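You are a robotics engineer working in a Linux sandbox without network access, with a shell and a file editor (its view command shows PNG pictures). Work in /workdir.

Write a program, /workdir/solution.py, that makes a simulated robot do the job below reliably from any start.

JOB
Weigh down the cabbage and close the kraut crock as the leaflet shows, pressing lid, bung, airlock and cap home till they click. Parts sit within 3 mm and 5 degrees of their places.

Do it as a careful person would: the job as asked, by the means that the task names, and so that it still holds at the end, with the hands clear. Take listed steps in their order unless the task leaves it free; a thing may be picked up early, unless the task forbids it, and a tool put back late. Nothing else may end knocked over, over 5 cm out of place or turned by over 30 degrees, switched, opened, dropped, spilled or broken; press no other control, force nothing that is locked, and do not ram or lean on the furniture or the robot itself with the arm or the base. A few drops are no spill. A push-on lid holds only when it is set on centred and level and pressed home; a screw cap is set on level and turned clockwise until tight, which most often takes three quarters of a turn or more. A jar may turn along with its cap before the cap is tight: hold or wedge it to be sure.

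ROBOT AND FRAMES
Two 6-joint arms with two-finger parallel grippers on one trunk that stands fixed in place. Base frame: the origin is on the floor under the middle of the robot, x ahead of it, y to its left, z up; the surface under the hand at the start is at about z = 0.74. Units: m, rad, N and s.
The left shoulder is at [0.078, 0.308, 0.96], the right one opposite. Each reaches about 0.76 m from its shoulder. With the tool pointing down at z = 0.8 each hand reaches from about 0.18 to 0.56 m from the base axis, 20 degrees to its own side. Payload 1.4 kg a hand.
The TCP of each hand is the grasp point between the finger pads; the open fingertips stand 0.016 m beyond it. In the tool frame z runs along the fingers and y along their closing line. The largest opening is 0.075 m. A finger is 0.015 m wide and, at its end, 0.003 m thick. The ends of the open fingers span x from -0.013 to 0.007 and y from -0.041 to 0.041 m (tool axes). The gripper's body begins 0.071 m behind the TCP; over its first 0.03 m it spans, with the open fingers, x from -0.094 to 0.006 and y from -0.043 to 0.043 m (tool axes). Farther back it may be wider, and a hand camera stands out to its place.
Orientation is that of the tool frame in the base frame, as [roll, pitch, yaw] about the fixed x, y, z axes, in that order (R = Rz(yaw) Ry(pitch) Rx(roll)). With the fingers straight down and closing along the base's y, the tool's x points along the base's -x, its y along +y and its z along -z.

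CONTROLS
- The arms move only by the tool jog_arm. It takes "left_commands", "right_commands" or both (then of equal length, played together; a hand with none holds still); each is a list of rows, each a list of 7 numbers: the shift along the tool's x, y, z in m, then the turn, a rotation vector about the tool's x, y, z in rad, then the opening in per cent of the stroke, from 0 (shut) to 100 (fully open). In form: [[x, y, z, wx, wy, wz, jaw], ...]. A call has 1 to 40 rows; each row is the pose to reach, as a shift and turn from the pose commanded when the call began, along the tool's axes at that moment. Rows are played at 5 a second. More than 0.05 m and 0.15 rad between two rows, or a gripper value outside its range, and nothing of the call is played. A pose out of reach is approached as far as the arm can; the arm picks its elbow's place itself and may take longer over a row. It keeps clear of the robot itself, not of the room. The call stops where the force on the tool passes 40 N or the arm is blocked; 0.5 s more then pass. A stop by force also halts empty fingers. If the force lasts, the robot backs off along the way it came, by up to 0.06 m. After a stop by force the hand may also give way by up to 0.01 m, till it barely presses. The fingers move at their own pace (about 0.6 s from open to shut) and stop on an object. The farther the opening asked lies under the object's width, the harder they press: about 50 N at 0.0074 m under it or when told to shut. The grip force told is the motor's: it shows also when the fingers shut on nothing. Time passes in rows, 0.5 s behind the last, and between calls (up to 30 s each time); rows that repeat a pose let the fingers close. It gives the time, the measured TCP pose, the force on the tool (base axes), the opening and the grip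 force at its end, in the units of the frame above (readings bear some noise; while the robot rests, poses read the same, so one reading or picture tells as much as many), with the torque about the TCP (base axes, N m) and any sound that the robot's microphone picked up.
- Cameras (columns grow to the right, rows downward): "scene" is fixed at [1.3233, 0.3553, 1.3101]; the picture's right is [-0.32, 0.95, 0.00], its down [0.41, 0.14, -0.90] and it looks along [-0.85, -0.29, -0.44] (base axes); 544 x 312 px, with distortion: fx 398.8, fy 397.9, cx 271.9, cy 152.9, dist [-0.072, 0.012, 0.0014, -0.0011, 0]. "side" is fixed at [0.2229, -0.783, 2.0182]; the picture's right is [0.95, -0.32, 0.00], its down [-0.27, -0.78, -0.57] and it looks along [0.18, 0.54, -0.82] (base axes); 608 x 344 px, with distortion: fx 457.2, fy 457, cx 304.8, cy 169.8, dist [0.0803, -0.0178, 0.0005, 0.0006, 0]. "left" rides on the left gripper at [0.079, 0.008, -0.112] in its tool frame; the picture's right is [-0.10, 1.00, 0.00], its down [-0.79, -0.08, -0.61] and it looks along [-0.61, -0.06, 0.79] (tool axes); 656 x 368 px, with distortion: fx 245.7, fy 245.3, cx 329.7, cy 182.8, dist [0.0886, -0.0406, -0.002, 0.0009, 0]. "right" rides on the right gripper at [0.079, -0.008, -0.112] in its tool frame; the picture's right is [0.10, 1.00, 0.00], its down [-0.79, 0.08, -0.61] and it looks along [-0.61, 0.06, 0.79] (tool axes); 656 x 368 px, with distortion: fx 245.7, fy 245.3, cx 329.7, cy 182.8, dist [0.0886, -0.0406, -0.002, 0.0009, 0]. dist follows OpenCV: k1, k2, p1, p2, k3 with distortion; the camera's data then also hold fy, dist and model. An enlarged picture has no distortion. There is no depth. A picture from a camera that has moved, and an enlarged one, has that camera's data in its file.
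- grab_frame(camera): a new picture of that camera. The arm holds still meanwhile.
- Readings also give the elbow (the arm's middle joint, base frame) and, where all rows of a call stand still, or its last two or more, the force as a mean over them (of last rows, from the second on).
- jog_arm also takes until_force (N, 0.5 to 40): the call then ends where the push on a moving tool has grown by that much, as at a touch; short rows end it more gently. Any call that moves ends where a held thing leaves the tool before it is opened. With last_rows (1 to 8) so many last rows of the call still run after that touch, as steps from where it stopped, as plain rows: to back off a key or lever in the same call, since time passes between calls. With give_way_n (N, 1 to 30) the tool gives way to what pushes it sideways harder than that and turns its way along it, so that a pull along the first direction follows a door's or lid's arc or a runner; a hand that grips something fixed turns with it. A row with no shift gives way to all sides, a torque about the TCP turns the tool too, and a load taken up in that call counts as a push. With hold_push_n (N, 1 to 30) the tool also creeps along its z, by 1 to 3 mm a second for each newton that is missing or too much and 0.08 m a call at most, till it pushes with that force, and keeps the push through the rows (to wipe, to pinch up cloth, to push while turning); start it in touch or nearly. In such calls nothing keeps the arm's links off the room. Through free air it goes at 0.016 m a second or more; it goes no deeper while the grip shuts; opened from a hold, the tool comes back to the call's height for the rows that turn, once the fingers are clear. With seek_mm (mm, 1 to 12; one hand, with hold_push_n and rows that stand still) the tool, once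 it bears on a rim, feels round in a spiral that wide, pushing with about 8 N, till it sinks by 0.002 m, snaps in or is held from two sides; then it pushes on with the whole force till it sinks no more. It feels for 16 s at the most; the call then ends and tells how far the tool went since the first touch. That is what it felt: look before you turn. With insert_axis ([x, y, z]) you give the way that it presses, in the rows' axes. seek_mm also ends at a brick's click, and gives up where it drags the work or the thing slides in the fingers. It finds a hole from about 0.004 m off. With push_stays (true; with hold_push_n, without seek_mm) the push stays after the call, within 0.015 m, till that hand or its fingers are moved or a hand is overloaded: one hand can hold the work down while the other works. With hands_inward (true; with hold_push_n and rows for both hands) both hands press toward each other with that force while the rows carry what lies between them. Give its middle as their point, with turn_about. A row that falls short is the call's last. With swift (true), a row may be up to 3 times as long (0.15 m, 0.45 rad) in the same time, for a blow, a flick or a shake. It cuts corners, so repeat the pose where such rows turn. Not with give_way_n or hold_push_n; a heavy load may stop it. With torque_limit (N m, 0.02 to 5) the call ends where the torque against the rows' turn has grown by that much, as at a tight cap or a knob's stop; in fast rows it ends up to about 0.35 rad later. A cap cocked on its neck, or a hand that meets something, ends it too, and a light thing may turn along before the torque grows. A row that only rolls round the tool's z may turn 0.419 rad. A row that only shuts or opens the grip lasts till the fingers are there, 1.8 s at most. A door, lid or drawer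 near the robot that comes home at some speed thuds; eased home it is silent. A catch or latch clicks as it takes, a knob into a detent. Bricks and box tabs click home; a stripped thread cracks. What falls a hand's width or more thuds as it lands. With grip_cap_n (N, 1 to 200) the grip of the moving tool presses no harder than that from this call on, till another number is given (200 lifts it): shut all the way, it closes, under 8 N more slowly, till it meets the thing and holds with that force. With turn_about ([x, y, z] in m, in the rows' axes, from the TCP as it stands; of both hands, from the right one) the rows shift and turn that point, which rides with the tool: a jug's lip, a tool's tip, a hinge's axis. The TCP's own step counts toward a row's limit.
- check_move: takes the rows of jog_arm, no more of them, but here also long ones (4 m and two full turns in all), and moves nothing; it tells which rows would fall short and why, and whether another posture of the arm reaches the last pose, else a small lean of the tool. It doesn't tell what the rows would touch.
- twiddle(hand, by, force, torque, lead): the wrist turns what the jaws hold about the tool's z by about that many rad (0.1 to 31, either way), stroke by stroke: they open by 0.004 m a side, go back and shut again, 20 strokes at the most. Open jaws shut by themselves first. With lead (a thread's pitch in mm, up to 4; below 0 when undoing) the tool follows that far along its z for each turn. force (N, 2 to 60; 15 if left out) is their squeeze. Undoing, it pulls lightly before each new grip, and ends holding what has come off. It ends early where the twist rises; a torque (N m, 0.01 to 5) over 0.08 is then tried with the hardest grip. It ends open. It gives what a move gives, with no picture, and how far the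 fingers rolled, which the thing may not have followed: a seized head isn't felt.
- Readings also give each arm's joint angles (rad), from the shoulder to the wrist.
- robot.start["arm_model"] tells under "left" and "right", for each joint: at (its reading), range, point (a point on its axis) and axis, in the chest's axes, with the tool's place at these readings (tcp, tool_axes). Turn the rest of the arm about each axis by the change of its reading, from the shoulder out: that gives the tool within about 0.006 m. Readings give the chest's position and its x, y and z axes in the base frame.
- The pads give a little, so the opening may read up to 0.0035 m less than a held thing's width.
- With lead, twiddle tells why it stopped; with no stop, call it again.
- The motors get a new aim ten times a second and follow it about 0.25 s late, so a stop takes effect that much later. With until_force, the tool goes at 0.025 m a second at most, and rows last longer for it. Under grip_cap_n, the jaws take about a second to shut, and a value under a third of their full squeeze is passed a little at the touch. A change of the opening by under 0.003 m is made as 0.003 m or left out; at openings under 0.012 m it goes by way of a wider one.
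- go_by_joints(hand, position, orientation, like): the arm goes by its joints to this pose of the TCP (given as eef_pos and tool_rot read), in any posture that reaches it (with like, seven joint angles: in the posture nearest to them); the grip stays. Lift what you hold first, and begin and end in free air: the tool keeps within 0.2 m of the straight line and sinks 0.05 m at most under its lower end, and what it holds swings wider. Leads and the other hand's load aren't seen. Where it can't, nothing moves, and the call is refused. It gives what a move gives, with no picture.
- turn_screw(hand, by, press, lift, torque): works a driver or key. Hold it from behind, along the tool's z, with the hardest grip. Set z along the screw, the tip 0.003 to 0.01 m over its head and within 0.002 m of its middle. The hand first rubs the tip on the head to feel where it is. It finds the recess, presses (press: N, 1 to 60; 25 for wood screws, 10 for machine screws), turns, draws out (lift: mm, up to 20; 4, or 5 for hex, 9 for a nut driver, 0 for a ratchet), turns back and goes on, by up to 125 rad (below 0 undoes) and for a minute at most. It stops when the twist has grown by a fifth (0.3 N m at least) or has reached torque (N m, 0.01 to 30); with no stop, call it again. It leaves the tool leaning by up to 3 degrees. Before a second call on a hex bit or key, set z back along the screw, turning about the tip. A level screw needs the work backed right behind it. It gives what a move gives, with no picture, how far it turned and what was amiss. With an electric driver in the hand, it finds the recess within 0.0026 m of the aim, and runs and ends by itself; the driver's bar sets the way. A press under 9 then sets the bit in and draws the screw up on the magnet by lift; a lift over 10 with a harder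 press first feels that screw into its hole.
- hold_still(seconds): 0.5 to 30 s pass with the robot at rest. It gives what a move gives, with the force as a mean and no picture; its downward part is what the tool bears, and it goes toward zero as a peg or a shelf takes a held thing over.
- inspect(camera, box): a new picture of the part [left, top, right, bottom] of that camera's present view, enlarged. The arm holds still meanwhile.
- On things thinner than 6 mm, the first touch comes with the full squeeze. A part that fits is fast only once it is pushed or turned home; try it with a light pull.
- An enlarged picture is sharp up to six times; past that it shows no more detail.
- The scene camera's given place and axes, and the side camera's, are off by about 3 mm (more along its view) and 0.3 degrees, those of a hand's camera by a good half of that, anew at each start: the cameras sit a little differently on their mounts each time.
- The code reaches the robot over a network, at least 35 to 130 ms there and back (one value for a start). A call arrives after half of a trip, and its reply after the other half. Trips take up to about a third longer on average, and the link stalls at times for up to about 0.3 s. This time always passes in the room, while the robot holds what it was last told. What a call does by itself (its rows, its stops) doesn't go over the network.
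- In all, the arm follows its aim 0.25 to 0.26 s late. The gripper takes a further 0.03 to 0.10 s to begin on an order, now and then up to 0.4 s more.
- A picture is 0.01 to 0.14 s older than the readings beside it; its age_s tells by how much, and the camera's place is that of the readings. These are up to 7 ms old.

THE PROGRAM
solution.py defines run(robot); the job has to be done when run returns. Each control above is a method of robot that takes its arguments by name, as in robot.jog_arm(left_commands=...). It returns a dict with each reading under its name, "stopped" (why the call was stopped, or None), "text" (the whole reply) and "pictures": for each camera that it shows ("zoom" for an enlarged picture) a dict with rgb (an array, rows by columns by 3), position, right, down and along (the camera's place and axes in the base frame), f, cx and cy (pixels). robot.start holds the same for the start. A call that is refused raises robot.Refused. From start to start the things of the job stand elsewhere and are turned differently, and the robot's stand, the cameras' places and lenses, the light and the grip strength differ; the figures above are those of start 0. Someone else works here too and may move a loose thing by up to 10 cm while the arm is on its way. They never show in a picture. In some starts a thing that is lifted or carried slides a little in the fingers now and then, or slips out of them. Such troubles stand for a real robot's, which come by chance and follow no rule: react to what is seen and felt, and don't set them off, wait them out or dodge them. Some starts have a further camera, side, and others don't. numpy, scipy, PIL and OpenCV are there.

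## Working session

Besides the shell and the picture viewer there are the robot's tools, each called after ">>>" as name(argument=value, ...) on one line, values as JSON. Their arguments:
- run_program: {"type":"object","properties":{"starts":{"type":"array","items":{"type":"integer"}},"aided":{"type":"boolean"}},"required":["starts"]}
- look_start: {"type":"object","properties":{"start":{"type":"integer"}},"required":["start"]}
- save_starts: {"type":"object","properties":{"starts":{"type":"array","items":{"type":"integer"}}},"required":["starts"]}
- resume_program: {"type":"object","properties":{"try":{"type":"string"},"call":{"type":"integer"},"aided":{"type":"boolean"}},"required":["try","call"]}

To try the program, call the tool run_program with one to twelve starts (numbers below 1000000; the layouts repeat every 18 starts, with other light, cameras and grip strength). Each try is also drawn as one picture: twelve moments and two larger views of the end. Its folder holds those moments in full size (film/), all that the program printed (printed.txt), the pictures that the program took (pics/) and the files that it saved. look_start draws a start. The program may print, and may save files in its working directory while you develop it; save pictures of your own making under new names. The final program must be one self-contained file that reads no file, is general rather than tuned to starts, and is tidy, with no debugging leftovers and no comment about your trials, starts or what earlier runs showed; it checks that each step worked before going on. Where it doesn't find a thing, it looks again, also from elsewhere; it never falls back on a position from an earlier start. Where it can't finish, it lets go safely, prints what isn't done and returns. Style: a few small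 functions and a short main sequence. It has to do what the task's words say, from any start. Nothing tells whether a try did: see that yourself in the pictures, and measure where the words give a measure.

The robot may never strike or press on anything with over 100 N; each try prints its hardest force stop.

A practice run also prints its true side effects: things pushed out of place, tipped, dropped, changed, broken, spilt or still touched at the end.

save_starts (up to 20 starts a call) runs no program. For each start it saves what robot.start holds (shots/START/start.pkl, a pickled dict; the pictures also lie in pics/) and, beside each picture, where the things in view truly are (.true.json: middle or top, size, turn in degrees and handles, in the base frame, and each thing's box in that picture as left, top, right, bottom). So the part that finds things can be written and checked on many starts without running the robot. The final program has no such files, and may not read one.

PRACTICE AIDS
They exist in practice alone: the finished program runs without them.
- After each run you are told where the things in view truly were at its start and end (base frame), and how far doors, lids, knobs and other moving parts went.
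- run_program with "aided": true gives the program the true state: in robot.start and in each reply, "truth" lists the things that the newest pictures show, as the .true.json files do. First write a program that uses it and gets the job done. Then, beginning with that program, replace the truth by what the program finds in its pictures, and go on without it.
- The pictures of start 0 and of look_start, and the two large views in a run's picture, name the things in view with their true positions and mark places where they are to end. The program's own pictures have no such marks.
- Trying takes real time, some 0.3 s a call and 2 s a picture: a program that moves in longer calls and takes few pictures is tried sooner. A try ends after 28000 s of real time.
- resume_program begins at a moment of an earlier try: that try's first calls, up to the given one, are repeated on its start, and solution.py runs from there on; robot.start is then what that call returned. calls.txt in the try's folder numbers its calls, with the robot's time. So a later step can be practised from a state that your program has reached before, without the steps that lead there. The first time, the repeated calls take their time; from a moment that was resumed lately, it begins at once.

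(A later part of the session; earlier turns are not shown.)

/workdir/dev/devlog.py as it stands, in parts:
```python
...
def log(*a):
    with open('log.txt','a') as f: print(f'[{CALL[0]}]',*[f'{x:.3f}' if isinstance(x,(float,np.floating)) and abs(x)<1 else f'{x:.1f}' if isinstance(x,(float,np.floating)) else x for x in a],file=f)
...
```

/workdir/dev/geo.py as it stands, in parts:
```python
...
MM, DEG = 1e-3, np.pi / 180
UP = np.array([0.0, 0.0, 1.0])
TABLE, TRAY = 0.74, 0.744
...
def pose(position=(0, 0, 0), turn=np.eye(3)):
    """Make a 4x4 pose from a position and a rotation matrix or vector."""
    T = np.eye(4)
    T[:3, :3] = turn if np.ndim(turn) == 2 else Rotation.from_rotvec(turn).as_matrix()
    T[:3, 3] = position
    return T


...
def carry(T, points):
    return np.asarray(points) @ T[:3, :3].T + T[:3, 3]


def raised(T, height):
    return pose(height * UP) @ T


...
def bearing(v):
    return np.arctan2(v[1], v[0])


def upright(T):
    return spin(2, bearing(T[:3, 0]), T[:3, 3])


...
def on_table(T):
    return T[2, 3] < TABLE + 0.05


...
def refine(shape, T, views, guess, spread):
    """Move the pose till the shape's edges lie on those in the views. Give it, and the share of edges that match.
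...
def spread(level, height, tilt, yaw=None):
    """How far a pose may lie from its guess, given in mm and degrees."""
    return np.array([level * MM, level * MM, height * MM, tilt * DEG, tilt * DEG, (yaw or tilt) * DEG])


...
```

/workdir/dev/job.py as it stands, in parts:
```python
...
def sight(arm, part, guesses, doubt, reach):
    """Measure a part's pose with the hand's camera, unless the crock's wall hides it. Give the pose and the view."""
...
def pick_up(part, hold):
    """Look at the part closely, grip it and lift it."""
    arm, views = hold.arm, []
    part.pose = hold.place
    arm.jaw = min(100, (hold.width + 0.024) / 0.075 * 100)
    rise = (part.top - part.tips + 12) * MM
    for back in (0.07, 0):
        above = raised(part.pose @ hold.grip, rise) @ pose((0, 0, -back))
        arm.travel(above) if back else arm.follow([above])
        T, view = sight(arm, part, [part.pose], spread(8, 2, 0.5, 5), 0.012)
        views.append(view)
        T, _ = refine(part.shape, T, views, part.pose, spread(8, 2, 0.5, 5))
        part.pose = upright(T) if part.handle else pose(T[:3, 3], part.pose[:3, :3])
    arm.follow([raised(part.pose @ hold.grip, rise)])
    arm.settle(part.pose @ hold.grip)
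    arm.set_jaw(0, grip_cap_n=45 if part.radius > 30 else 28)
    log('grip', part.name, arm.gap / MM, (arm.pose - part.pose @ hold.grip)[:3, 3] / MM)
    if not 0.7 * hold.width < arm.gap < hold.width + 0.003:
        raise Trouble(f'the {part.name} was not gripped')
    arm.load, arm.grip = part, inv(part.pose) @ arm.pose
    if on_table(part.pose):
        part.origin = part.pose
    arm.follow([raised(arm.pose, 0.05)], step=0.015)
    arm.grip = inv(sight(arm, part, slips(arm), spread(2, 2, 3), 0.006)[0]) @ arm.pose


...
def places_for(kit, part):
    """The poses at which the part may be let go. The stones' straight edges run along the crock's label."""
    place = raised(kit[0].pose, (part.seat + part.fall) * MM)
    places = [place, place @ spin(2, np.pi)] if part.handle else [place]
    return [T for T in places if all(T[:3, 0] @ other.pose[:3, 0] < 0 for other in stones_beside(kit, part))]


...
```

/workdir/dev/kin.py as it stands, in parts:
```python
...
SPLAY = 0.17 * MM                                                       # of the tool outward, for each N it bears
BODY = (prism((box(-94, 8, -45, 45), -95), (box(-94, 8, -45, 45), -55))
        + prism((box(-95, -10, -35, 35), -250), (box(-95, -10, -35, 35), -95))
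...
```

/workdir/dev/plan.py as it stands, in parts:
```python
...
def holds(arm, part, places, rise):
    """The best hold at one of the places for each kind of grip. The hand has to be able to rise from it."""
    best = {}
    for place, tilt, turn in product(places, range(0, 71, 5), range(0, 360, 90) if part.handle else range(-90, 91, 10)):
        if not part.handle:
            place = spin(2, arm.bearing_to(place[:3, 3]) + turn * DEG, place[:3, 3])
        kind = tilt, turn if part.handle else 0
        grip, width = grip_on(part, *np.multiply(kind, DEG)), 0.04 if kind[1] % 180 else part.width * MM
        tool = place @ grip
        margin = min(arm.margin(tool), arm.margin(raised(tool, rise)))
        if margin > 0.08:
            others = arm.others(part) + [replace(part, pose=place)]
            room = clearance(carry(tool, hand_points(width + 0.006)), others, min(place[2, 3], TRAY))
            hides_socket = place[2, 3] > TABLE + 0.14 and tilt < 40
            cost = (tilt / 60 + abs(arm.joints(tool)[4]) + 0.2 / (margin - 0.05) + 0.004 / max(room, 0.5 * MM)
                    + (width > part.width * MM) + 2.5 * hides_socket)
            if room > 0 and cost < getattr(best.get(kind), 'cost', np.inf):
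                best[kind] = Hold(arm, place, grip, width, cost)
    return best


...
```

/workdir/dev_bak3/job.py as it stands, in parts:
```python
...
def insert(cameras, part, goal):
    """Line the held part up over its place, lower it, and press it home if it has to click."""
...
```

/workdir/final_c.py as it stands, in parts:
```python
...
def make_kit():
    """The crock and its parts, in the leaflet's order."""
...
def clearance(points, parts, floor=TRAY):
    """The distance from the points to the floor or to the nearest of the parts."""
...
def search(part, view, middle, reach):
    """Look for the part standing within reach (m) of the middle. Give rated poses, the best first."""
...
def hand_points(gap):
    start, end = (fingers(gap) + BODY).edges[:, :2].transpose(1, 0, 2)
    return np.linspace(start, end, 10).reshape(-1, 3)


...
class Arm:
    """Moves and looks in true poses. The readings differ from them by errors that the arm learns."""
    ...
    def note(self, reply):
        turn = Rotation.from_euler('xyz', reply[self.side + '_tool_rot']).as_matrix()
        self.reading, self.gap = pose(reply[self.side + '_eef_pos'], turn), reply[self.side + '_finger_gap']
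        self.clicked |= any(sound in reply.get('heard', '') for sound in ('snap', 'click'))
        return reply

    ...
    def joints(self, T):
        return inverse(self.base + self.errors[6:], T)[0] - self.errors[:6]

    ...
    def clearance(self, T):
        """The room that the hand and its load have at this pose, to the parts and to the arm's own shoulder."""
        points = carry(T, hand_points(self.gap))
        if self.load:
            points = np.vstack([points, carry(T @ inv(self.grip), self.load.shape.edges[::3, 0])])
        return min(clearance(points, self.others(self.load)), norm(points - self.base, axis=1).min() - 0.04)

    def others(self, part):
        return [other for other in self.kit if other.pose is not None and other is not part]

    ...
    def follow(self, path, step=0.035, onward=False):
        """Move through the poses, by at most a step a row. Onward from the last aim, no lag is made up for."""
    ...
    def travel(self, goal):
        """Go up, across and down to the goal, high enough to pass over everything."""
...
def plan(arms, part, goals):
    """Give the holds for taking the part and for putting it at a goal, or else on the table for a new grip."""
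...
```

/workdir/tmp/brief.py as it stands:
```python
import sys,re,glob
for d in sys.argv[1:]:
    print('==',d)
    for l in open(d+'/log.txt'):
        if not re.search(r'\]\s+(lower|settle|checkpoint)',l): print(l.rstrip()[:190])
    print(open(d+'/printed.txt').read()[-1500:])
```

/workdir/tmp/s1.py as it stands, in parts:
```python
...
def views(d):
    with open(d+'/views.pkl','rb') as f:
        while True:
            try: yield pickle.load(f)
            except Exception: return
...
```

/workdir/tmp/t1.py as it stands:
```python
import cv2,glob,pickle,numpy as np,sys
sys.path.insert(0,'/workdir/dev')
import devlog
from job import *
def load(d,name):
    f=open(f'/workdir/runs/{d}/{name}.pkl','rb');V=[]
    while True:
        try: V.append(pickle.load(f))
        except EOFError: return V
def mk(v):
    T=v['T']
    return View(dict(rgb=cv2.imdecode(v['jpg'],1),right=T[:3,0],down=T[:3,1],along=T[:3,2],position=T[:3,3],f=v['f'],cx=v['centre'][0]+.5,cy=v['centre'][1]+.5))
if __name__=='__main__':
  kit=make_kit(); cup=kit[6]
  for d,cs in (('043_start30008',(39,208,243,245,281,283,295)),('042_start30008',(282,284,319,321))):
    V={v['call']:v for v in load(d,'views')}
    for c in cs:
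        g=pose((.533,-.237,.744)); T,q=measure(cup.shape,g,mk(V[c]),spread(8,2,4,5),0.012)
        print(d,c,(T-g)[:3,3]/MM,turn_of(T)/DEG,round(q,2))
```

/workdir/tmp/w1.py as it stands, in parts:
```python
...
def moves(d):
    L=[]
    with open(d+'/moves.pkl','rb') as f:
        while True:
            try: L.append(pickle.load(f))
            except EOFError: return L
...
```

```bash
cd /workdir && cat > tmp/t2.py <<'E'
import sys; sys.path.insert(0,'/workdir/tmp')
from t1 import *
import re,os
for d in sys.argv[1:]:
    d=os.path.basename(d.rstrip('/'))
    if not os.path.exists(f'/workdir/runs/{d}/moves.pkl'): continue
    L=open(f'/workdir/runs/{d}/log.txt').read()
    m=re.search(r'\[(\d+)\] plan bung (\w+) (\S+)',L); 
    if not m or not os.path.exists(f'/workdir/runs/{d}/cp_{m[1]}.pkl'): continue
    c0,side=int(m[1]),m[2]
    st=pickle.load(open(f'/workdir/runs/{d}/cp_{c0}.pkl','rb'))
    kit=make_kit()
    for p,(T,f,o) in zip(kit,st['kit']): p.pose=T
    a=Arm.__new__(Arm); a.__dict__.update([x for x in st['arms'] if x['side']==side][0]); a.kit=kit
    out=[]
    for c,k,kw,o in load(d,'moves'):
        if c0<c<c0+12 and side+'_commands' in kw:
            a.note(o); P=hand_points(a.gap); W=carry(a.pose,P)
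            x,y,z=carry(inv(kit[6].pose),W).T/MM; dist=np.maximum(np.hypot(x,y)-18,z-78); i=dist.argmin()
            out.append((round(dist[i],1),c,round(a.gap/MM),np.round(P[i]/MM), round((bearing(a.pose[:3,2])-bearing((kit[6].pose-kit[5].pose)[:3,3]))/DEG)))
    q=re.search(r'sight cup .*\] (\S+) \S+\n',L)
    print(d,m[3],min(out,key=lambda e:e[0]),q and q[1])
E
python3 tmp/t2.py runs/03[5-9]_* runs/04*
```

```text
036_start1008 45.0 (np.float64(6.2), 243, 56, array([-14., -50., -58.]), 107) 0.590
036_start3010 50.0 (np.float64(10.2), 245, 56, array([-22., -50., -58.]), 104) 0.564
036_start4003 40.0 (np.float64(26.4), 200, 56, array([-33., -34., -15.]), 40) 0.620
036_start70 55.0 (np.float64(10.7), 315, 56, array([-22., -50., -58.]), 105) 0.603
036_start73 40.0 (np.float64(6.6), 249, 56, array([ -7., -50., -58.]), 106) 0.647
036_start87 55.0 (np.float64(4.0), 202, 56, array([-22., -50., -58.]), 111) 0.601
036_start89 45.0 (np.float64(13.2), 286, 56, array([-22., -50., -58.]), 98) 0.633
036_start97 40.0 (np.float64(26.5), 186, 56, array([-33., -34., -15.]), 41) 0.593
038_start20005 40.0 (np.float64(23.1), 236, 56, array([-33., -34., -15.]), 42) 0.618
038_start20016 45.0 (np.float64(5.7), 426, 56, array([-14., -50., -58.]), 107) 0.623
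038_start20019 50.0 (np.float64(8.2), 312, 56, array([-14., -50., -58.]), 107) 0.584
038_start20030 55.0 (np.float64(24.6), 431, 56, array([ -6., -30.,  13.]), 53) 0.561
038_start20032 55.0 (np.float64(7.2), 365, 56, array([-22., -50., -58.]), 107) 0.554
038_start20033 45.0 (np.float64(8.8), 531, 56, array([-14., -50., -58.]), 99) 0.620
038_start73 40.0 (np.float64(6.2), 354, 56, array([ -7., -50., -58.]), 106) 0.650
039_start20005 40.0 (np.float64(25.5), 269, 56, array([-33., -34., -15.]), 42) 0.624
039_start20022 45.0 (np.float64(5.3), 316, 56, array([-15., -45., -55.]), 107) 0.609
039_start20033 45.0 (np.float64(10.4), 539, 56, array([-14., -50., -58.]), 100) 0.616
039_start87 55.0 (np.float64(4.0), 317, 56, array([-22., -50., -58.]), 111) 0.614
039_start89 45.0 (np.float64(14.1), 321, 56, array([-22., -50., -58.]), 99) 0.624
039_start92 50.0 (np.float64(3.6), 294, 56, array([-14., -50., -58.]), 110) 0.640
040_start20016 45.0 (np.float64(5.0), 272, 56, array([-15., -45., -55.]), 107) 0.622
040_start20022 45.0 (np.float64(6.1), 329, 56, array([-15., -45., -55.]), 108) None
040_start20030 55.0 (np.float64(24.0), 342, 56, array([ -6., -30.,  13.]), 52) 0.553
040_start20033 45.0 (np.float64(10.0), 290, 56, array([-22., -50., -58.]), 99) 0.607
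040_start87 55.0 (np.float64(5.9), 204, 56, array([-22., -50., -58.]), 111) 0.631
040_start89 45.0 (np.float64(12.6), 305, 56, array([-22., -50., -58.]), 98) 0.628
042_start30008 50.0 (np.float64(2.1), 286, 56, array([-14., -50., -58.]), 111) 0.651
042_start30013 40.0 (np.float64(24.5), 198, 56, array([-33., -34., -15.]), 42) 0.592
042_start30020 55.0 (np.float64(22.8), 223, 56, array([ -6., -30.,  13.]), 53) 0.589
043_start30008 50.0 (np.float64(0.1), 247, 56, array([-14., -50., -58.]), 111) 0.391
043_start30011 45.0 (np.float64(7.5), 228, 56, array([-15., -45., -55.]), 108) 0.585
043_start30017 55.0 (np.float64(25.8), 269, 56, array([ -6., -30.,  13.]), 52) 0.525
```

```bash
cd /workdir && cat > tmp/t3.py <<'E'
import sys; sys.path.insert(0,'/workdir/tmp')
from t1 import *
import re,os,builtins
builtins.log=lambda *a:None
def state(d,c):
    st=pickle.load(open(f'/workdir/runs/{d}/cp_{c}.pkl','rb'))
    kit=make_kit(); arms=[]
    for p,(T,f,o) in zip(kit,st['kit']): p.pose,p.fitted=T,f
    for x in st['arms']:
        a=Arm.__new__(Arm); a.__dict__.update(x); a.kit=kit; a.load=None; arms.append(a)
    return kit,arms
def one(d):
    L=open(f'/workdir/runs/{d}/log.txt').read()
    m=re.search(r'\[(\d+)\] checkpoint surveyed',L)
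    if not m or not os.path.exists(f'/workdir/runs/{d}/cp_{m[1]}.pkl'): return
    kit,arms=state(d,m[1]); s=f"{int(d.split('start')[1])%18:2d} "
    for p in kit[1:4]: p.pose,p.fitted=raised(kit[0].pose,p.seat*MM),True
    for p in kit[4:]:
        for _ in range(2):
            take,put=plan(arms,p,places_for(kit,p))
            loose=[o for o in kit[1:] if o is not p and not o.fitted]
            T=take.place@take.grip; rise=(p.top-p.tips+12)*MM
            c=min(clearance(carry(U,hand_points(min(take.width+.024,.075))),loose,0) for U in (T,raised(T,rise),raised(T,rise)@pose((0,0,-.035)),raised(T,rise)@pose((0,0,-.07))))
            s+=f" | {p.name} {take.arm.side[0]} t{np.arccos(-take.grip[2,2])/DEG:.0f} q{take.arm.joints(T)[4]/DEG:3.0f} {take.cost+put.cost:.1f} c{min(c/MM,99):2.0f}"
            p.pose=put.place
            if not on_table(put.place): break
        p.pose,p.fitted=raised(kit[0].pose,p.seat*MM),True
    return s
if __name__=='__main__':
    from multiprocessing import Pool
    D={}
    for d in sorted(glob.glob('/workdir/runs/0[34]*')):
        if glob.glob(d+'/cp_*.pkl') and 'surveyed' in open(d+'/log.txt').read(): D[int(d.split('start')[1])%18]=os.path.basename(d)
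    with Pool(4) as P:
        for s in P.map(one,[D[k] for k in sorted(D)]): print(s)
E
python3 tmp/t3.py
```

```text
 0  | lid r t45 q 15 5.6 c11 | bung r t45 q -1 5.3 c 6 | cup r t45 q -2 5.5 c11 | bell r t55 q -2 5.7 c37 | cap r t50 q -2 5.6 c99
 1  | lid r t45 q 16 5.7 c 6 | bung r t40 q -1 5.1 c 6 | cup r t40 q -1 5.2 c 9 | bell r t50 q -1 5.4 c34 | cap r t45 q -1 5.3 c99
 2  | lid r t40 q-14 6.0 c 5 | bung r t50 q  1 5.4 c 5 | cup r t50 q  1 5.4 c24 | bell r t55 q  0 5.6 c28 | cap r t50 q  0 5.6 c99
 3  | lid r t45 q 14 6.0 c13 | bung r t50 q -2 5.5 c 8 | cup r t55 q -2 5.5 c25 | bell r t60 q -2 5.8 c28 | cap r t50 q -2 5.8 c99
 4  | lid r t45 q 16 6.0 c12 | bung r t50 q -1 5.4 c10 | cup r t55 q -1 5.5 c22 | bell r t55 q -1 5.7 c29 | cap r t50 q -1 5.7 c99
 5  | lid r t40 q 15 5.6 c 7 | bung r t45 q -0 5.2 c 6 | cup r t45 q -0 5.3 c25 | bell r t55 q -0 5.5 c29 | cap r t50 q -0 5.4 c99
 6  | lid r t45 q 15 5.7 c 9 | bung r t45 q -1 5.3 c 7 | cup r t50 q -1 5.5 c24 | bell r t55 q -1 5.7 c29 | cap r t50 q -2 5.6 c99
 7  | lid l t40 q  3 4.9 c29 | bung l t40 q  3 4.8 c26 | cup l t40 q  3 4.8 c44 | bell l t40 q  2 5.0 c38 | cap l t40 q  2 5.2 c99
 8  | lid r t45 q 15 5.7 c12 | bung r t40 q -1 5.1 c10 | cup r t45 q -1 5.2 c24 | bell r t55 q -1 5.4 c29 | cap r t45 q -1 5.4 c99
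 9  | lid r t45 q 24 6.4 c13 | bung r t55 q  0 5.4 c 5 | cup r t55 q  0 5.5 c26 | bell r t60 q  1 5.7 c27 | cap r t50 q  0 5.8 c99
10  | lid r t45 q-15 5.8 c 4 | bung r t50 q  1 5.4 c 6 | cup r t55 q  1 5.5 c22 | bell r t60 q  1 5.7 c24 | cap r t50 q  1 5.7 c99
11  | lid r t50 q-32 8.2 c 4 | bung l t55 q  1 6.0 c26 | cup r t60 q  4 6.2 c25 | bell r t60 q  4 9.2 c28 | cap r t30 q  2 4.8 c99 | cap l t50 q  2 5.6 c99
12  | lid r t45 q 15 5.7 c 8 | bung r t40 q -2 5.1 c 8 | cup r t40 q -1 5.2 c24 | bell r t50 q -1 5.4 c27 | cap r t45 q -1 5.4 c99
13  | lid r t45 q 13 5.9 c13 | bung r t50 q -3 5.5 c 7 | cup r t55 q -4 5.6 c25 | bell r t60 q -4 5.8 c28 | cap r t50 q -4 5.8 c99
14  | lid r t55 q 45 7.6 c 7 | bung l t55 q  2 6.0 c24 | cup r t60 q  1 6.1 c24 | bell r t60 q  1 9.2 c28 | cap r t30 q  0 4.8 c99 | cap l t50 q  3 5.8 c99
15  | lid r t45 q 25 7.1 c12 | bung r t55 q  2 5.7 c 6 | cup r t60 q  2 5.8 c45 | bell r t60 q  2 6.1 c25 | cap r t25 q  1 4.7 c99 | cap l t45 q  1 5.4 c99
16  | lid r t45 q 15 6.1 c12 | bung r t55 q -1 5.5 c 8 | cup r t55 q -1 5.6 c25 | bell r t60 q -1 5.8 c28 | cap r t50 q -1 6.2 c99
17  | lid r t45 q 16 5.8 c12 | bung r t45 q -1 5.3 c13 | cup r t50 q -0 5.4 c32 | bell r t55 q  0 5.6 c20 | cap r t50 q  1 5.6 c99
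```

```bash
cd /workdir && python3 - <<'E'
import re
p='dev/plan.py'; s=open(p).read()
old="""            hides_socket = place[2, 3] > TABLE + 0.14 and tilt < 40
            cost = (tilt / 60 + abs(arm.joints(tool)[4]) + 0.2 / (margin - 0.05) + 0.004 / max(room, 0.5 * MM)
                    + (width > part.width * MM) + 2.5 * hides_socket)
"""
new="""            crowding = max(1.5 - 100 * clearance(carry(tool, hand_points(width + GAPE)), light, 0), 0)
            hides_socket = place[2, 3] > TABLE + 0.14 and tilt < 40
            cost = (tilt / 60 + abs(arm.joints(tool)[4]) + 0.2 / (margin - 0.05) + 0.004 / max(room, 0.5 * MM)
                    + crowding + (width > part.width * MM) + 2.5 * hides_socket)
"""
assert old in s; s=s.replace(old,new)
s=s.replace("    best = {}\n","    best, light = {}, [other for other in arm.others(part) if other.radius < 30 and on_table(other.pose)]\n")
open(p,'w').write(s)
p='dev/kin.py'; s=open(p).read()
s=s.replace("BODY = (prism","GAPE = 0.024                                                            # of the open fingers, beyond a part's width\nBODY = (prism")
open(p,'w').write(s)
p='dev/job.py'; s=open(p).read()
old=s[s.index("    arm, views = hold.arm, []"):s.index("    arm.follow([raised(part.pose @ hold.grip, rise)])\n")]
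new='''    arm, views = hold.arm, []
    part.pose = hold.place
    arm.jaw = min(100, (hold.width + GAPE) / 0.075 * 100)
    rise, level = (part.top - part.tips + 12) * MM, part.tips * MM * UP
    doubt = spread(8, 2, 3 if part.name in ('bung', 'cup') else 0.5, 5)   # these two can lean in their stands
    for back in (0.07, 0):
        above = raised(part.pose @ hold.grip, rise) @ pose((0, 0, -back))
        arm.travel(above) if back else arm.follow([above])
        T, view = sight(arm, part, [part.pose], doubt, 0.012)
        views.append(view)
        T, _ = refine(part.shape, T, views, part.pose, doubt)
        part.pose = upright(T) if part.handle else pose(carry(T, level) - level, part.pose[:3, :3])
'''
s=s.replace(old,new); open(p,'w').write(s)
E
python3 tmp/t3.py
```

```text
 0  | lid r t40 q 20 5.8 c24 | bung l t55 q  1 5.8 c29 | cup r t45 q  8 5.6 c16 | bell r t55 q -2 5.7 c37 | cap r t50 q -2 5.6 c99
 1  | lid r t40 q 21 6.1 c23 | bung r t40 q  7 5.5 c12 | cup r t40 q 21 5.6 c16 | bell r t50 q -1 5.4 c34 | cap r t45 q -1 5.3 c99
 2  | lid r t40 q 22 6.3 c19 | bung l t55 q -2 5.8 c24 | cup r t50 q  1 5.4 c24 | bell r t55 q  0 5.6 c28 | cap r t50 q  0 5.6 c99
 3  | lid r t45 q 14 6.2 c13 | bung r t45 q  6 5.8 c13 | cup r t55 q -2 5.5 c25 | bell r t60 q -2 5.8 c28 | cap r t50 q -2 5.8 c99
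 4  | lid r t45 q 16 6.3 c12 | bung r t45 q  8 5.6 c14 | cup r t55 q -1 5.5 c22 | bell r t55 q -1 5.7 c29 | cap r t50 q -1 5.7 c99
 5  | lid r t40 q 21 5.7 c24 | bung r t45 q  9 5.6 c12 | cup r t45 q -0 5.3 c25 | bell r t55 q -0 5.5 c29 | cap r t50 q -0 5.4 c99
 6  | lid r t40 q 20 5.9 c24 | bung r t45 q  8 5.7 c12 | cup r t50 q -1 5.5 c24 | bell r t55 q -1 5.7 c29 | cap r t50 q -2 5.6 c99
 7  | lid l t40 q  3 4.9 c29 | bung l t40 q  3 4.8 c26 | cup l t40 q  3 4.8 c44 | bell l t40 q  2 5.0 c38 | cap l t40 q  2 5.2 c99
 8  | lid r t40 q 13 5.7 c16 | bung r t40 q  7 5.5 c12 | cup r t45 q -1 5.2 c24 | bell r t55 q -1 5.4 c29 | cap r t45 q -1 5.4 c99
 9  | lid r t45 q 24 6.6 c13 | bung l t55 q  0 5.8 c24 | cup r t55 q  0 5.5 c26 | bell r t60 q  1 5.7 c27 | cap r t50 q  0 5.8 c99
10  | lid r t45 q 25 6.1 c15 | bung l t55 q  3 5.8 c26 | cup r t55 q  1 5.5 c22 | bell r t60 q  1 5.7 c24 | cap r t50 q  1 5.7 c99
11  | lid r t55 q 46 8.8 c 9 | bung l t55 q  1 6.0 c26 | cup r t60 q  4 6.2 c25 | bell r t60 q  4 9.2 c28 | cap r t30 q  2 4.8 c99 | cap l t50 q  2 5.6 c99
12  | lid r t40 q 20 6.1 c24 | bung r t40 q  6 5.4 c13 | cup r t40 q -1 5.2 c24 | bell r t50 q -1 5.4 c27 | cap r t45 q -1 5.4 c99
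13  | lid r t45 q 13 6.1 c13 | bung r t45 q  5 5.8 c13 | cup r t55 q -4 5.6 c25 | bell r t60 q -4 5.8 c28 | cap r t50 q -4 5.8 c99
14  | lid r t55 q 45 8.4 c 7 | bung l t55 q  2 6.0 c24 | cup r t60 q  1 6.1 c24 | bell r t60 q  1 9.2 c28 | cap r t30 q  0 4.8 c99 | cap l t50 q  3 5.8 c99
15  | lid r t45 q 25 7.4 c12 | bung l t55 q  0 5.8 c25 | cup r t60 q  2 5.8 c45 | bell r t60 q  2 6.1 c25 | cap r t25 q  1 4.7 c99 | cap l t45 q  1 5.4 c99
16  | lid r t45 q 15 6.4 c12 | bung r t55 q 30 6.0 c18 | cup r t55 q -1 5.6 c25 | bell r t60 q -1 5.8 c28 | cap r t50 q -1 6.2 c99
17  | lid r t40 q 14 5.9 c21 | bung r t45 q -1 5.5 c13 | cup r t50 q -0 5.4 c32 | bell r t55 q  0 5.6 c20 | cap r t50 q  1 5.6 c99
```

```bash
cd /workdir && cat dev/truth.py | head -20; ls shots | tr '\n' ' '; sed -n '276,280p' runs/043_start30008/calls.txt | cut -c1-150
```

```text
import json,glob,pickle,numpy as np
from geo import *
NAMES={'kraut crock':'crock','brine plate':'plate','stone weight':'stone','airlock bell':'bell','crock lid':'lid','bung':'bung','airlock cup':'cup','dust cap':'cap'}
def poses(things):
    out={}
    for t in things:
        k=NAMES.get(t['name'])
        if not k: continue
        T=pose([*t['centre'][:2],t['foot_top_z'][0]],[0,0,t['yaw']*DEG])
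        if k=='stone':
            T=T@pose([0,-0.0315,0])
            if 'stone' in out and abs(out['stone']-T).max()>0.01: k='stone2'
        out[k]=T
    return out
def layout(s):
    return poses([t for f in sorted(glob.glob(f'/workdir/shots/{s%18}/pics/*.true.json')) for t in json.load(open(f))['things']])
def start(s): return pickle.load(open(f'/workdir/shots/{s}/start.pkl','rb'))
0 1 10 11 12 13 14 15 16 17 2 3 4 5 6 63 7 75 8 9 276 416.5 s jog_arm
277 417.7 s jog_arm
278 419.7 s jog_arm
279 425.5 s jog_arm
280 428.6 s jog_arm
```

>>> save_starts(starts=[30008])

```text
shots/30008: start.pkl, pics/000_scene.true.json, pics/000_right.true.json, pics/000_left.true.json, pics/000_side.true.json
```

```bash
cd /workdir && python3 build.py resume 043_start30008 278
```

```text
1228 lines
```

>>> resume_program(try="043_start30008", call=278)

```text
start 30008: the program ran to its end; ended at 593 s after 98 calls; force stops 0; side effects: none; picture: runs/045_start30008/film.png
truly, at the start (base frame, m): kraut crock middle [0.556, 0.025, 0.82], turned 87.0 degrees; brine plate middle [0.675, 0.315, 0.762], turned -90.0 degrees; stone weight middle [0.52, 0.401, 0.761], turned 0.0 degrees; stone weight middle [0.52, 0.291, 0.761], turned 0.0 degrees; airlock bell middle [0.54, -0.3, 0.767], turned -90.0 degrees; crock lid middle [0.67, -0.225, 0.762], turned -90.0 degrees; bung middle [0.54, -0.16, 0.758], turned -90.0 degrees; airlock cup middle [0.53, -0.23, 0.783], turned -90.0 degrees; dust cap middle [0.585, -0.355, 0.752], turned -90.0 degrees; crock weights tray middle [0.605, 0.355, 0.747], turned -90.0 degrees
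truly, at the end (base frame, m): kraut crock middle [0.556, 0.025, 0.82], turned 87.0 degrees; brine plate middle [0.557, 0.024, 0.863], turned -129.0 degrees; stone weight middle [0.586, 0.023, 0.866], turned -90.0 degrees; stone weight middle [0.525, 0.026, 0.866], turned 87.0 degrees; airlock bell middle [0.555, 0.025, 0.968], turned -57.0 degrees; crock lid middle [0.556, 0.025, 0.909], turned -81.0 degrees; bung middle [0.556, 0.024, 0.927], turned -73.0 degrees; airlock cup middle [0.555, 0.024, 0.958], turned -68.0 degrees; dust cap middle [0.555, 0.024, 0.994], turned -48.0 degrees
```

```bash
cd /workdir && python3 tmp/brief.py runs/045_start30008 | grep -E "plan|sight|grip|TROUBLE|placed|snap" | cut -c1-150; python3 build.py dev
```

```text
[278] plan cup right 50.0 0.036 5.4 [558.2  22.6 919.5]
[281] sight cup [-1.1  0.5  0.9] [4.2 3.2 0.4] 0.700 0.141
[283] sight cup [-2.4  2.7 -1. ] [ 4.1  3.3 -0.7] 0.672 0.158
[287] grip cup 34.3 [0.7 1.2 0.8]
[289] sight cup [-3.6  1.6  1. ] [ 1.5 -0.7 -0.4] 0.590 0.165
[307]  press 17 [4.6, 2.4, 18.7] [ -5.3  -1.3 -13.1] [-0.4  1.1  0.5] 34.3 snap
[310] plan bell right 55.0 0.023 5.6 [559.8  20.2 966.5]
[313] sight bell [-0.3 -0.5 -1.6] [-0.3  0.1  0.7] 0.910 0.304
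[315] sight bell [-0.3 -0.6 -0.8] [-0.3 -0.  -0.4] 0.901 0.203
[319] grip bell 22.1 [-0.8  0.2 -0.5]
[321] sight bell [-1.5  0.7  0.5] [ 0.1  0.6 -0.1] 0.844 0.376
[343] placed bell [0.2 1.1 0.1] [ 0.1 -0.3 -0.6]
[343] plan cap right 50.0 0.043 5.6 [560.3  21.2 987.3]
[346] sight cap [ 0.1 -0.5 -2.6] [-0.3  0.5  0. ] 0.919 0.373
[348] sight cap [-0.2  2.1 -0.7] [-0.3  0.3 -0.2] 0.904 0.315
[352] grip cap 41.9 [-0.3  0.3 -0.9]
[354] sight cap [-0.4  0.2  0.5] [-0.5  0.1  0. ] 0.932 0.345
[369]  press 14 [0.7, 0.6, 13.9] [ -3.9  -2.  -10. ] [-0.4  0.6  0.2] 41.6 snap
1220 lines
```

>>> run_program(starts=[40014,40015,40016,40019,40023,40024,40025,40026,40029,40030])

```text
start 40014: the program ran to its end; ended at 502 s after 351 calls; force stops 0; side effects: none; picture: runs/046_start40014/film.png
truly, at the start (base frame, m): kraut crock middle [0.554, 0.012, 0.82], turned -135.0 degrees; brine plate middle [0.625, 0.265, 0.762], turned -90.0 degrees; stone weight middle [0.47, 0.351, 0.761], turned 0.0 degrees; stone weight middle [0.47, 0.241, 0.761], turned 0.0 degrees; airlock bell middle [0.491, -0.308, 0.767], turned -176.0 degrees; crock lid middle [0.598, -0.253, 0.762], turned -86.0 degrees; bung middle [0.464, -0.197, 0.758], turned -86.0 degrees; airlock cup middle [0.459, -0.267, 0.783], turned -86.0 degrees; dust cap middle [0.521, -0.388, 0.752], turned -86.0 degrees; crock weights tray middle [0.555, 0.305, 0.747], turned -90.0 degrees
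truly, at the end (base frame, m): kraut crock middle [0.554, 0.012, 0.82], turned -135.0 degrees; brine plate middle [0.555, 0.012, 0.863], turned -116.0 degrees; stone weight middle [0.575, -0.009, 0.866], turned -135.0 degrees; stone weight middle [0.533, 0.034, 0.866], turned 46.0 degrees; airlock bell middle [0.555, 0.012, 0.968], turned -144.0 degrees; crock lid middle [0.554, 0.012, 0.909], turned -28.0 degrees; bung middle [0.554, 0.012, 0.927], turned -65.0 degrees; airlock cup middle [0.554, 0.012, 0.958], turned -48.0 degrees; dust cap middle [0.555, 0.012, 0.994], turned -43.0 degrees; airlock parts tray middle [0.535, -0.287, 0.751], turned -86.0 degrees; crock weights tray middle [0.555, 0.305, 0.747], turned -90.0 degrees; folded blue t-shirt middle [0.549, 0.726, 0.789], turned 90.0 degrees; folded blue t-shirt middle [0.533, 0.725, 0.769], turned 91.0 degrees
The crock is weighed down and closed.

start 40015: the program ran to its end; ended at 559 s after 393 calls; force stops 0; side effects: none; picture: runs/046_start40015/film.png
truly, at the start (base frame, m): kraut crock middle [0.521, -0.032, 0.82], turned -1.0 degrees; brine plate middle [0.632, 0.206, 0.762], turned -88.0 degrees; stone weight middle [0.474, 0.287, 0.761], turned 2.0 degrees; stone weight middle [0.477, 0.177, 0.761], turned 2.0 degrees; airlock bell middle [0.544, -0.333, 0.767], turned -122.0 degrees; crock lid middle [0.67, -0.275, 0.762], turned -90.0 degrees; bung middle [0.54, -0.21, 0.758], turned -90.0 degrees; airlock cup middle [0.53, -0.28, 0.783], turned -90.0 degrees; dust cap middle [0.585, -0.405, 0.752], turned -90.0 degrees; airlock parts tray middle [0.605, -0.305, 0.751], turned -90.0 degrees; crock weights tray middle [0.56, 0.244, 0.747], turned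 -88.0 degrees
truly, at the end (base frame, m): kraut crock middle [0.521, -0.032, 0.82], turned -1.0 degrees; brine plate middle [0.522, -0.032, 0.863], turned -115.0 degrees; stone weight middle [0.519, -0.063, 0.866], turned 178.0 degrees; stone weight middle [0.522, -0.002, 0.866], turned -1.0 degrees; airlock bell middle [0.522, -0.03, 0.968], turned -86.0 degrees; crock lid middle [0.521, -0.032, 0.909], turned -32.0 degrees; bung middle [0.521, -0.032, 0.927], turned -62.0 degrees; airlock cup middle [0.521, -0.031, 0.958], turned -32.0 degrees; dust cap middle [0.521, -0.031, 0.994], turned -48.0 degrees; crock weights tray middle [0.56, 0.244, 0.747], turned -88.0 degrees
The crock is weighed down and closed.

start 40016: the program ran to its end; ended at 548 s after 369 calls; force stops 0; side effects: none; picture: runs/046_start40016/film.png
truly, at the start (base frame, m): kraut crock middle [0.556, 0.025, 0.82], turned 87.0 degrees; brine plate middle [0.675, 0.315, 0.762], turned -90.0 degrees; stone weight middle [0.52, 0.401, 0.761], turned 0.0 degrees; stone weight middle [0.52, 0.291, 0.761], turned 0.0 degrees; airlock bell middle [0.54, -0.3, 0.767], turned -90.0 degrees; crock lid middle [0.67, -0.225, 0.762], turned -90.0 degrees; bung middle [0.54, -0.16, 0.758], turned -90.0 degrees; airlock cup middle [0.53, -0.23, 0.783], turned -90.0 degrees; dust cap middle [0.585, -0.355, 0.752], turned -90.0 degrees; crock weights tray middle [0.605, 0.355, 0.747], turned -90.0 degrees
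truly, at the end (base frame, m): kraut crock middle [0.556, 0.025, 0.82], turned 87.0 degrees; brine plate middle [0.555, 0.024, 0.863], turned -120.0 degrees; stone weight middle [0.586, 0.024, 0.866], turned -92.0 degrees; stone weight middle [0.526, 0.026, 0.866], turned 88.0 degrees; airlock bell middle [0.556, 0.024, 0.968], turned -40.0 degrees; crock lid middle [0.556, 0.025, 0.909], turned -38.0 degrees; bung middle [0.556, 0.024, 0.927], turned -74.0 degrees; airlock cup middle [0.556, 0.024, 0.958], turned -69.0 degrees; dust cap middle [0.556, 0.024, 0.994], turned -49.0 degrees
The crock is weighed down and closed.

start 40019: the program ran to its end; ended at 533 s after 373 calls; force stops 0; side effects: none; picture: runs/046_start40019/film.png
truly, at the start (base frame, m): kraut crock middle [0.542, -0.011, 0.82], turned 180.0 degrees; brine plate middle [0.584, 0.215, 0.762], turned -95.0 degrees; stone weight middle [0.437, 0.315, 0.761], turned -5.0 degrees; stone weight middle [0.427, 0.205, 0.761], turned -5.0 degrees; airlock bell middle [0.49, -0.35, 0.767], turned -90.0 degrees; crock lid middle [0.62, -0.275, 0.762], turned -90.0 degrees; bung middle [0.49, -0.21, 0.758], turned -90.0 degrees; airlock cup middle [0.48, -0.28, 0.783], turned -90.0 degrees; dust cap middle [0.535, -0.405, 0.752], turned -90.0 degrees; crock weights tray middle [0.518, 0.261, 0.747], turned -95.0 degrees
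truly, at the end (base frame, m): kraut crock middle [0.542, -0.011, 0.82], turned 180.0 degrees; brine plate middle [0.544, -0.012, 0.863], turned -118.0 degrees; stone weight middle [0.543, 0.02, 0.866], turned 0.0 degrees; stone weight middle [0.542, -0.042, 0.866], turned 179.0 degrees; airlock bell middle [0.542, -0.011, 0.968], turned -50.0 degrees; crock lid middle [0.542, -0.011, 0.909], turned -32.0 degrees; bung middle [0.542, -0.011, 0.927], turned -62.0 degrees; airlock cup middle [0.542, -0.011, 0.958], turned -62.0 degrees; dust cap middle [0.543, -0.011, 0.994], turned -48.0 degrees; crock weights tray middle [0.518, 0.261, 0.747], turned -95.0 degrees; airlock parts tray middle [0.555, -0.305, 0.751], turned -90.0 degrees; folded blue t-shirt middle [0.549, 0.726, 0.789], turned 90.0 degrees
The crock is weighed down and closed.

start 40023: the program ran to its end; ended at 560 s after 377 calls; force stops 0; side effects: none; picture: runs/046_start40023/film.png
truly, at the start (base frame, m): kraut crock middle [0.537, 0.055, 0.82], turned -137.0 degrees; brine plate middle [0.675, 0.315, 0.762], turned -90.0 degrees; stone weight middle [0.52, 0.401, 0.761], turned 0.0 degrees; stone weight middle [0.52, 0.291, 0.761], turned 0.0 degrees; airlock bell middle [0.538, -0.306, 0.767], turned -89.0 degrees; crock lid middle [0.667, -0.229, 0.762], turned -89.0 degrees; bung middle [0.536, -0.166, 0.758], turned -89.0 degrees; airlock cup middle [0.527, -0.236, 0.783], turned -89.0 degrees; dust cap middle [0.584, -0.36, 0.752], turned -89.0 degrees; crock weights tray middle [0.605, 0.355, 0.747], turned -90.0 degrees
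truly, at the end (base frame, m): kraut crock middle [0.537, 0.055, 0.82], turned -137.0 degrees; brine plate middle [0.536, 0.054, 0.863], turned -128.0 degrees; stone weight middle [0.558, 0.034, 0.866], turned -135.0 degrees; stone weight middle [0.516, 0.077, 0.866], turned 44.0 degrees; airlock bell middle [0.536, 0.054, 0.968], turned -48.0 degrees; crock lid middle [0.537, 0.055, 0.909], turned -29.0 degrees; bung middle [0.537, 0.055, 0.927], turned -73.0 degrees; airlock cup middle [0.537, 0.055, 0.958], turned -64.0 degrees; dust cap middle [0.537, 0.055, 0.994], turned -46.0 degrees
Looking again, as the plate is not where it should be.
The crock is weighed down and closed.

start 40024: the program ran to its end; ended at 527 s after 346 calls; force stops 0; side effects: none; picture: runs/046_start40024/film.png
truly, at the start (base frame, m): kraut crock middle [0.531, 0.061, 0.82], turned 57.0 degrees; brine plate middle [0.675, 0.315, 0.762], turned -90.0 degrees; stone weight middle [0.52, 0.401, 0.761], turned 0.0 degrees; stone weight middle [0.52, 0.291, 0.761], turned 0.0 degrees; airlock bell middle [0.547, -0.288, 0.767], turned -162.0 degrees; crock lid middle [0.651, -0.218, 0.762], turned -86.0 degrees; bung middle [0.517, -0.161, 0.758], turned -86.0 degrees; airlock cup middle [0.511, -0.232, 0.783], turned -86.0 degrees; dust cap middle [0.574, -0.353, 0.752], turned -86.0 degrees; crock weights tray middle [0.605, 0.355, 0.747], turned -90.0 degrees
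truly, at the end (base frame, m): kraut crock middle [0.531, 0.061, 0.82], turned 57.0 degrees; brine plate middle [0.531, 0.062, 0.863], turned -118.0 degrees; stone weight middle [0.556, 0.044, 0.866], turned -124.0 degrees; stone weight middle [0.505, 0.079, 0.866], turned 56.0 degrees; airlock bell middle [0.532, 0.062, 0.968], turned -125.0 degrees; crock lid middle [0.531, 0.061, 0.909], turned -30.0 degrees; bung middle [0.532, 0.061, 0.927], turned -69.0 degrees; airlock cup middle [0.532, 0.061, 0.958], turned -59.0 degrees; dust cap middle [0.532, 0.061, 0.994], turned -43.0 degrees
The crock is weighed down and closed.

start 40025: the program ran to its end; ended at 623 s after 431 calls; force stops 0; side effects: none; picture: runs/046_start40025/film.png
truly, at the start (base frame, m): kraut crock middle [0.588, 0.078, 0.82], turned -38.0 degrees; brine plate middle [0.675, 0.315, 0.762], turned -90.0 degrees; stone weight middle [0.52, 0.401, 0.761], turned 0.0 degrees; stone weight middle [0.52, 0.291, 0.761], turned 0.0 degrees; airlock bell middle [0.54, -0.3, 0.767], turned -90.0 degrees; crock lid middle [0.67, -0.225, 0.762], turned -90.0 degrees; bung middle [0.54, -0.16, 0.758], turned -90.0 degrees; airlock cup middle [0.53, -0.23, 0.783], turned -90.0 degrees; dust cap middle [0.585, -0.355, 0.752], turned -90.0 degrees; crock weights tray middle [0.605, 0.355, 0.747], turned -90.0 degrees
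truly, at the end (base frame, m): kraut crock middle [0.588, 0.078, 0.82], turned -38.0 degrees; brine plate middle [0.589, 0.078, 0.863], turned -114.0 degrees; stone weight middle [0.57, 0.054, 0.866], turned 142.0 degrees; stone weight middle [0.607, 0.103, 0.866], turned -38.0 degrees; airlock bell middle [0.589, 0.078, 0.968], turned -30.0 degrees; crock lid middle [0.588, 0.078, 0.909], turned -11.0 degrees; bung middle [0.588, 0.078, 0.927], turned -69.0 degrees; airlock cup middle [0.588, 0.078, 0.958], turned -64.0 degrees; dust cap middle [0.588, 0.078, 0.994], turned -22.0 degrees
The crock is weighed down and closed.

start 40026: the program ran to its end; ended at 504 s after 338 calls; force stops 0; side effects: none; picture: runs/046_start40026/film.png
truly, at the start (base frame, m): kraut crock middle [0.523, -0.034, 0.82], turned -112.0 degrees; brine plate middle [0.675, 0.265, 0.762], turned -90.0 degrees; stone weight middle [0.52, 0.351, 0.761], turned 0.0 degrees; stone weight middle [0.52, 0.241, 0.761], turned 0.0 degrees; airlock bell middle [0.54, -0.35, 0.767], turned -90.0 degrees; crock lid middle [0.67, -0.275, 0.762], turned -90.0 degrees; bung middle [0.54, -0.21, 0.758], turned -90.0 degrees; airlock cup middle [0.53, -0.28, 0.783], turned -90.0 degrees; dust cap middle [0.585, -0.405, 0.752], turned -90.0 degrees; crock weights tray middle [0.605, 0.305, 0.747], turned -90.0 degrees
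truly, at the end (base frame, m): kraut crock middle [0.523, -0.034, 0.82], turned -112.0 degrees; brine plate middle [0.522, -0.033, 0.863], turned -122.0 degrees; stone weight middle [0.55, -0.046, 0.866], turned -112.0 degrees; stone weight middle [0.495, -0.022, 0.866], turned 68.0 degrees; airlock bell middle [0.523, -0.033, 0.968], turned -53.0 degrees; crock lid middle [0.523, -0.034, 0.909], turned -32.0 degrees; bung middle [0.523, -0.034, 0.927], turned -62.0 degrees; airlock cup middle [0.523, -0.034, 0.958], turned -63.0 degrees; dust cap middle [0.523, -0.034, 0.994], turned -49.0 degrees
The crock is weighed down and closed.

start 40029: the program ran to its end; ended at 549 s after 391 calls; force stops 0; side effects: none; picture: runs/046_start40029/film.png
truly, at the start (base frame, m): kraut crock middle [0.561, 0.084, 0.82], turned 57.0 degrees; brine plate middle [0.675, 0.315, 0.762], turned -90.0 degrees; stone weight middle [0.52, 0.401, 0.761], turned 0.0 degrees; stone weight middle [0.52, 0.291, 0.761], turned 0.0 degrees; airlock bell middle [0.535, -0.324, 0.767], turned -123.0 degrees; crock lid middle [0.67, -0.225, 0.762], turned -90.0 degrees; bung middle [0.54, -0.16, 0.758], turned -90.0 degrees; airlock cup middle [0.53, -0.23, 0.783], turned -90.0 degrees; dust cap middle [0.585, -0.355, 0.752], turned -90.0 degrees
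truly, at the end (base frame, m): kraut crock middle [0.561, 0.084, 0.82], turned 57.0 degrees; brine plate middle [0.56, 0.083, 0.863], turned -116.0 degrees; stone weight middle [0.586, 0.068, 0.866], turned -123.0 degrees; stone weight middle [0.535, 0.1, 0.866], turned 57.0 degrees; airlock bell middle [0.562, 0.083, 0.968], turned -80.0 degrees; crock lid middle [0.561, 0.084, 0.909], turned -30.0 degrees; bung middle [0.561, 0.084, 0.927], turned -69.0 degrees; airlock cup middle [0.561, 0.084, 0.958], turned -60.0 degrees; dust cap middle [0.561, 0.084, 0.994], turned -20.0 degrees
The crock is weighed down and closed.

start 40030: the program ran to its end; ended at 581 s after 419 calls; force stops 0; side effects: none; picture: runs/046_start40030/film.png
truly, at the start (base frame, m): kraut crock middle [0.56, 0.047, 0.82], turned -103.0 degrees; brine plate middle [0.675, 0.265, 0.762], turned -90.0 degrees; stone weight middle [0.52, 0.351, 0.761], turned 0.0 degrees; stone weight middle [0.52, 0.241, 0.761], turned 0.0 degrees; airlock bell middle [0.535, -0.34, 0.767], turned -87.0 degrees; crock lid middle [0.662, -0.24, 0.762], turned 103.0 degrees; bung middle [0.529, -0.201, 0.758], turned -87.0 degrees; airlock cup middle [0.522, -0.271, 0.783], turned -87.0 degrees; dust cap middle [0.583, -0.393, 0.752], turned -87.0 degrees; crock weights tray middle [0.605, 0.305, 0.747], turned -90.0 degrees
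truly, at the end (base frame, m): kraut crock middle [0.56, 0.047, 0.82], turned -103.0 degrees; brine plate middle [0.557, 0.047, 0.863], turned -113.0 degrees; stone weight middle [0.588, 0.04, 0.866], turned -102.0 degrees; stone weight middle [0.53, 0.054, 0.866], turned 78.0 degrees; airlock bell middle [0.56, 0.046, 0.968], turned -46.0 degrees; crock lid middle [0.56, 0.047, 0.909], turned 151.0 degrees; bung middle [0.56, 0.047, 0.927], turned -66.0 degrees; airlock cup middle [0.56, 0.047, 0.958], turned -58.0 degrees; dust cap middle [0.56, 0.047, 0.994], turned -43.0 degrees
The crock is weighed down and closed.
```

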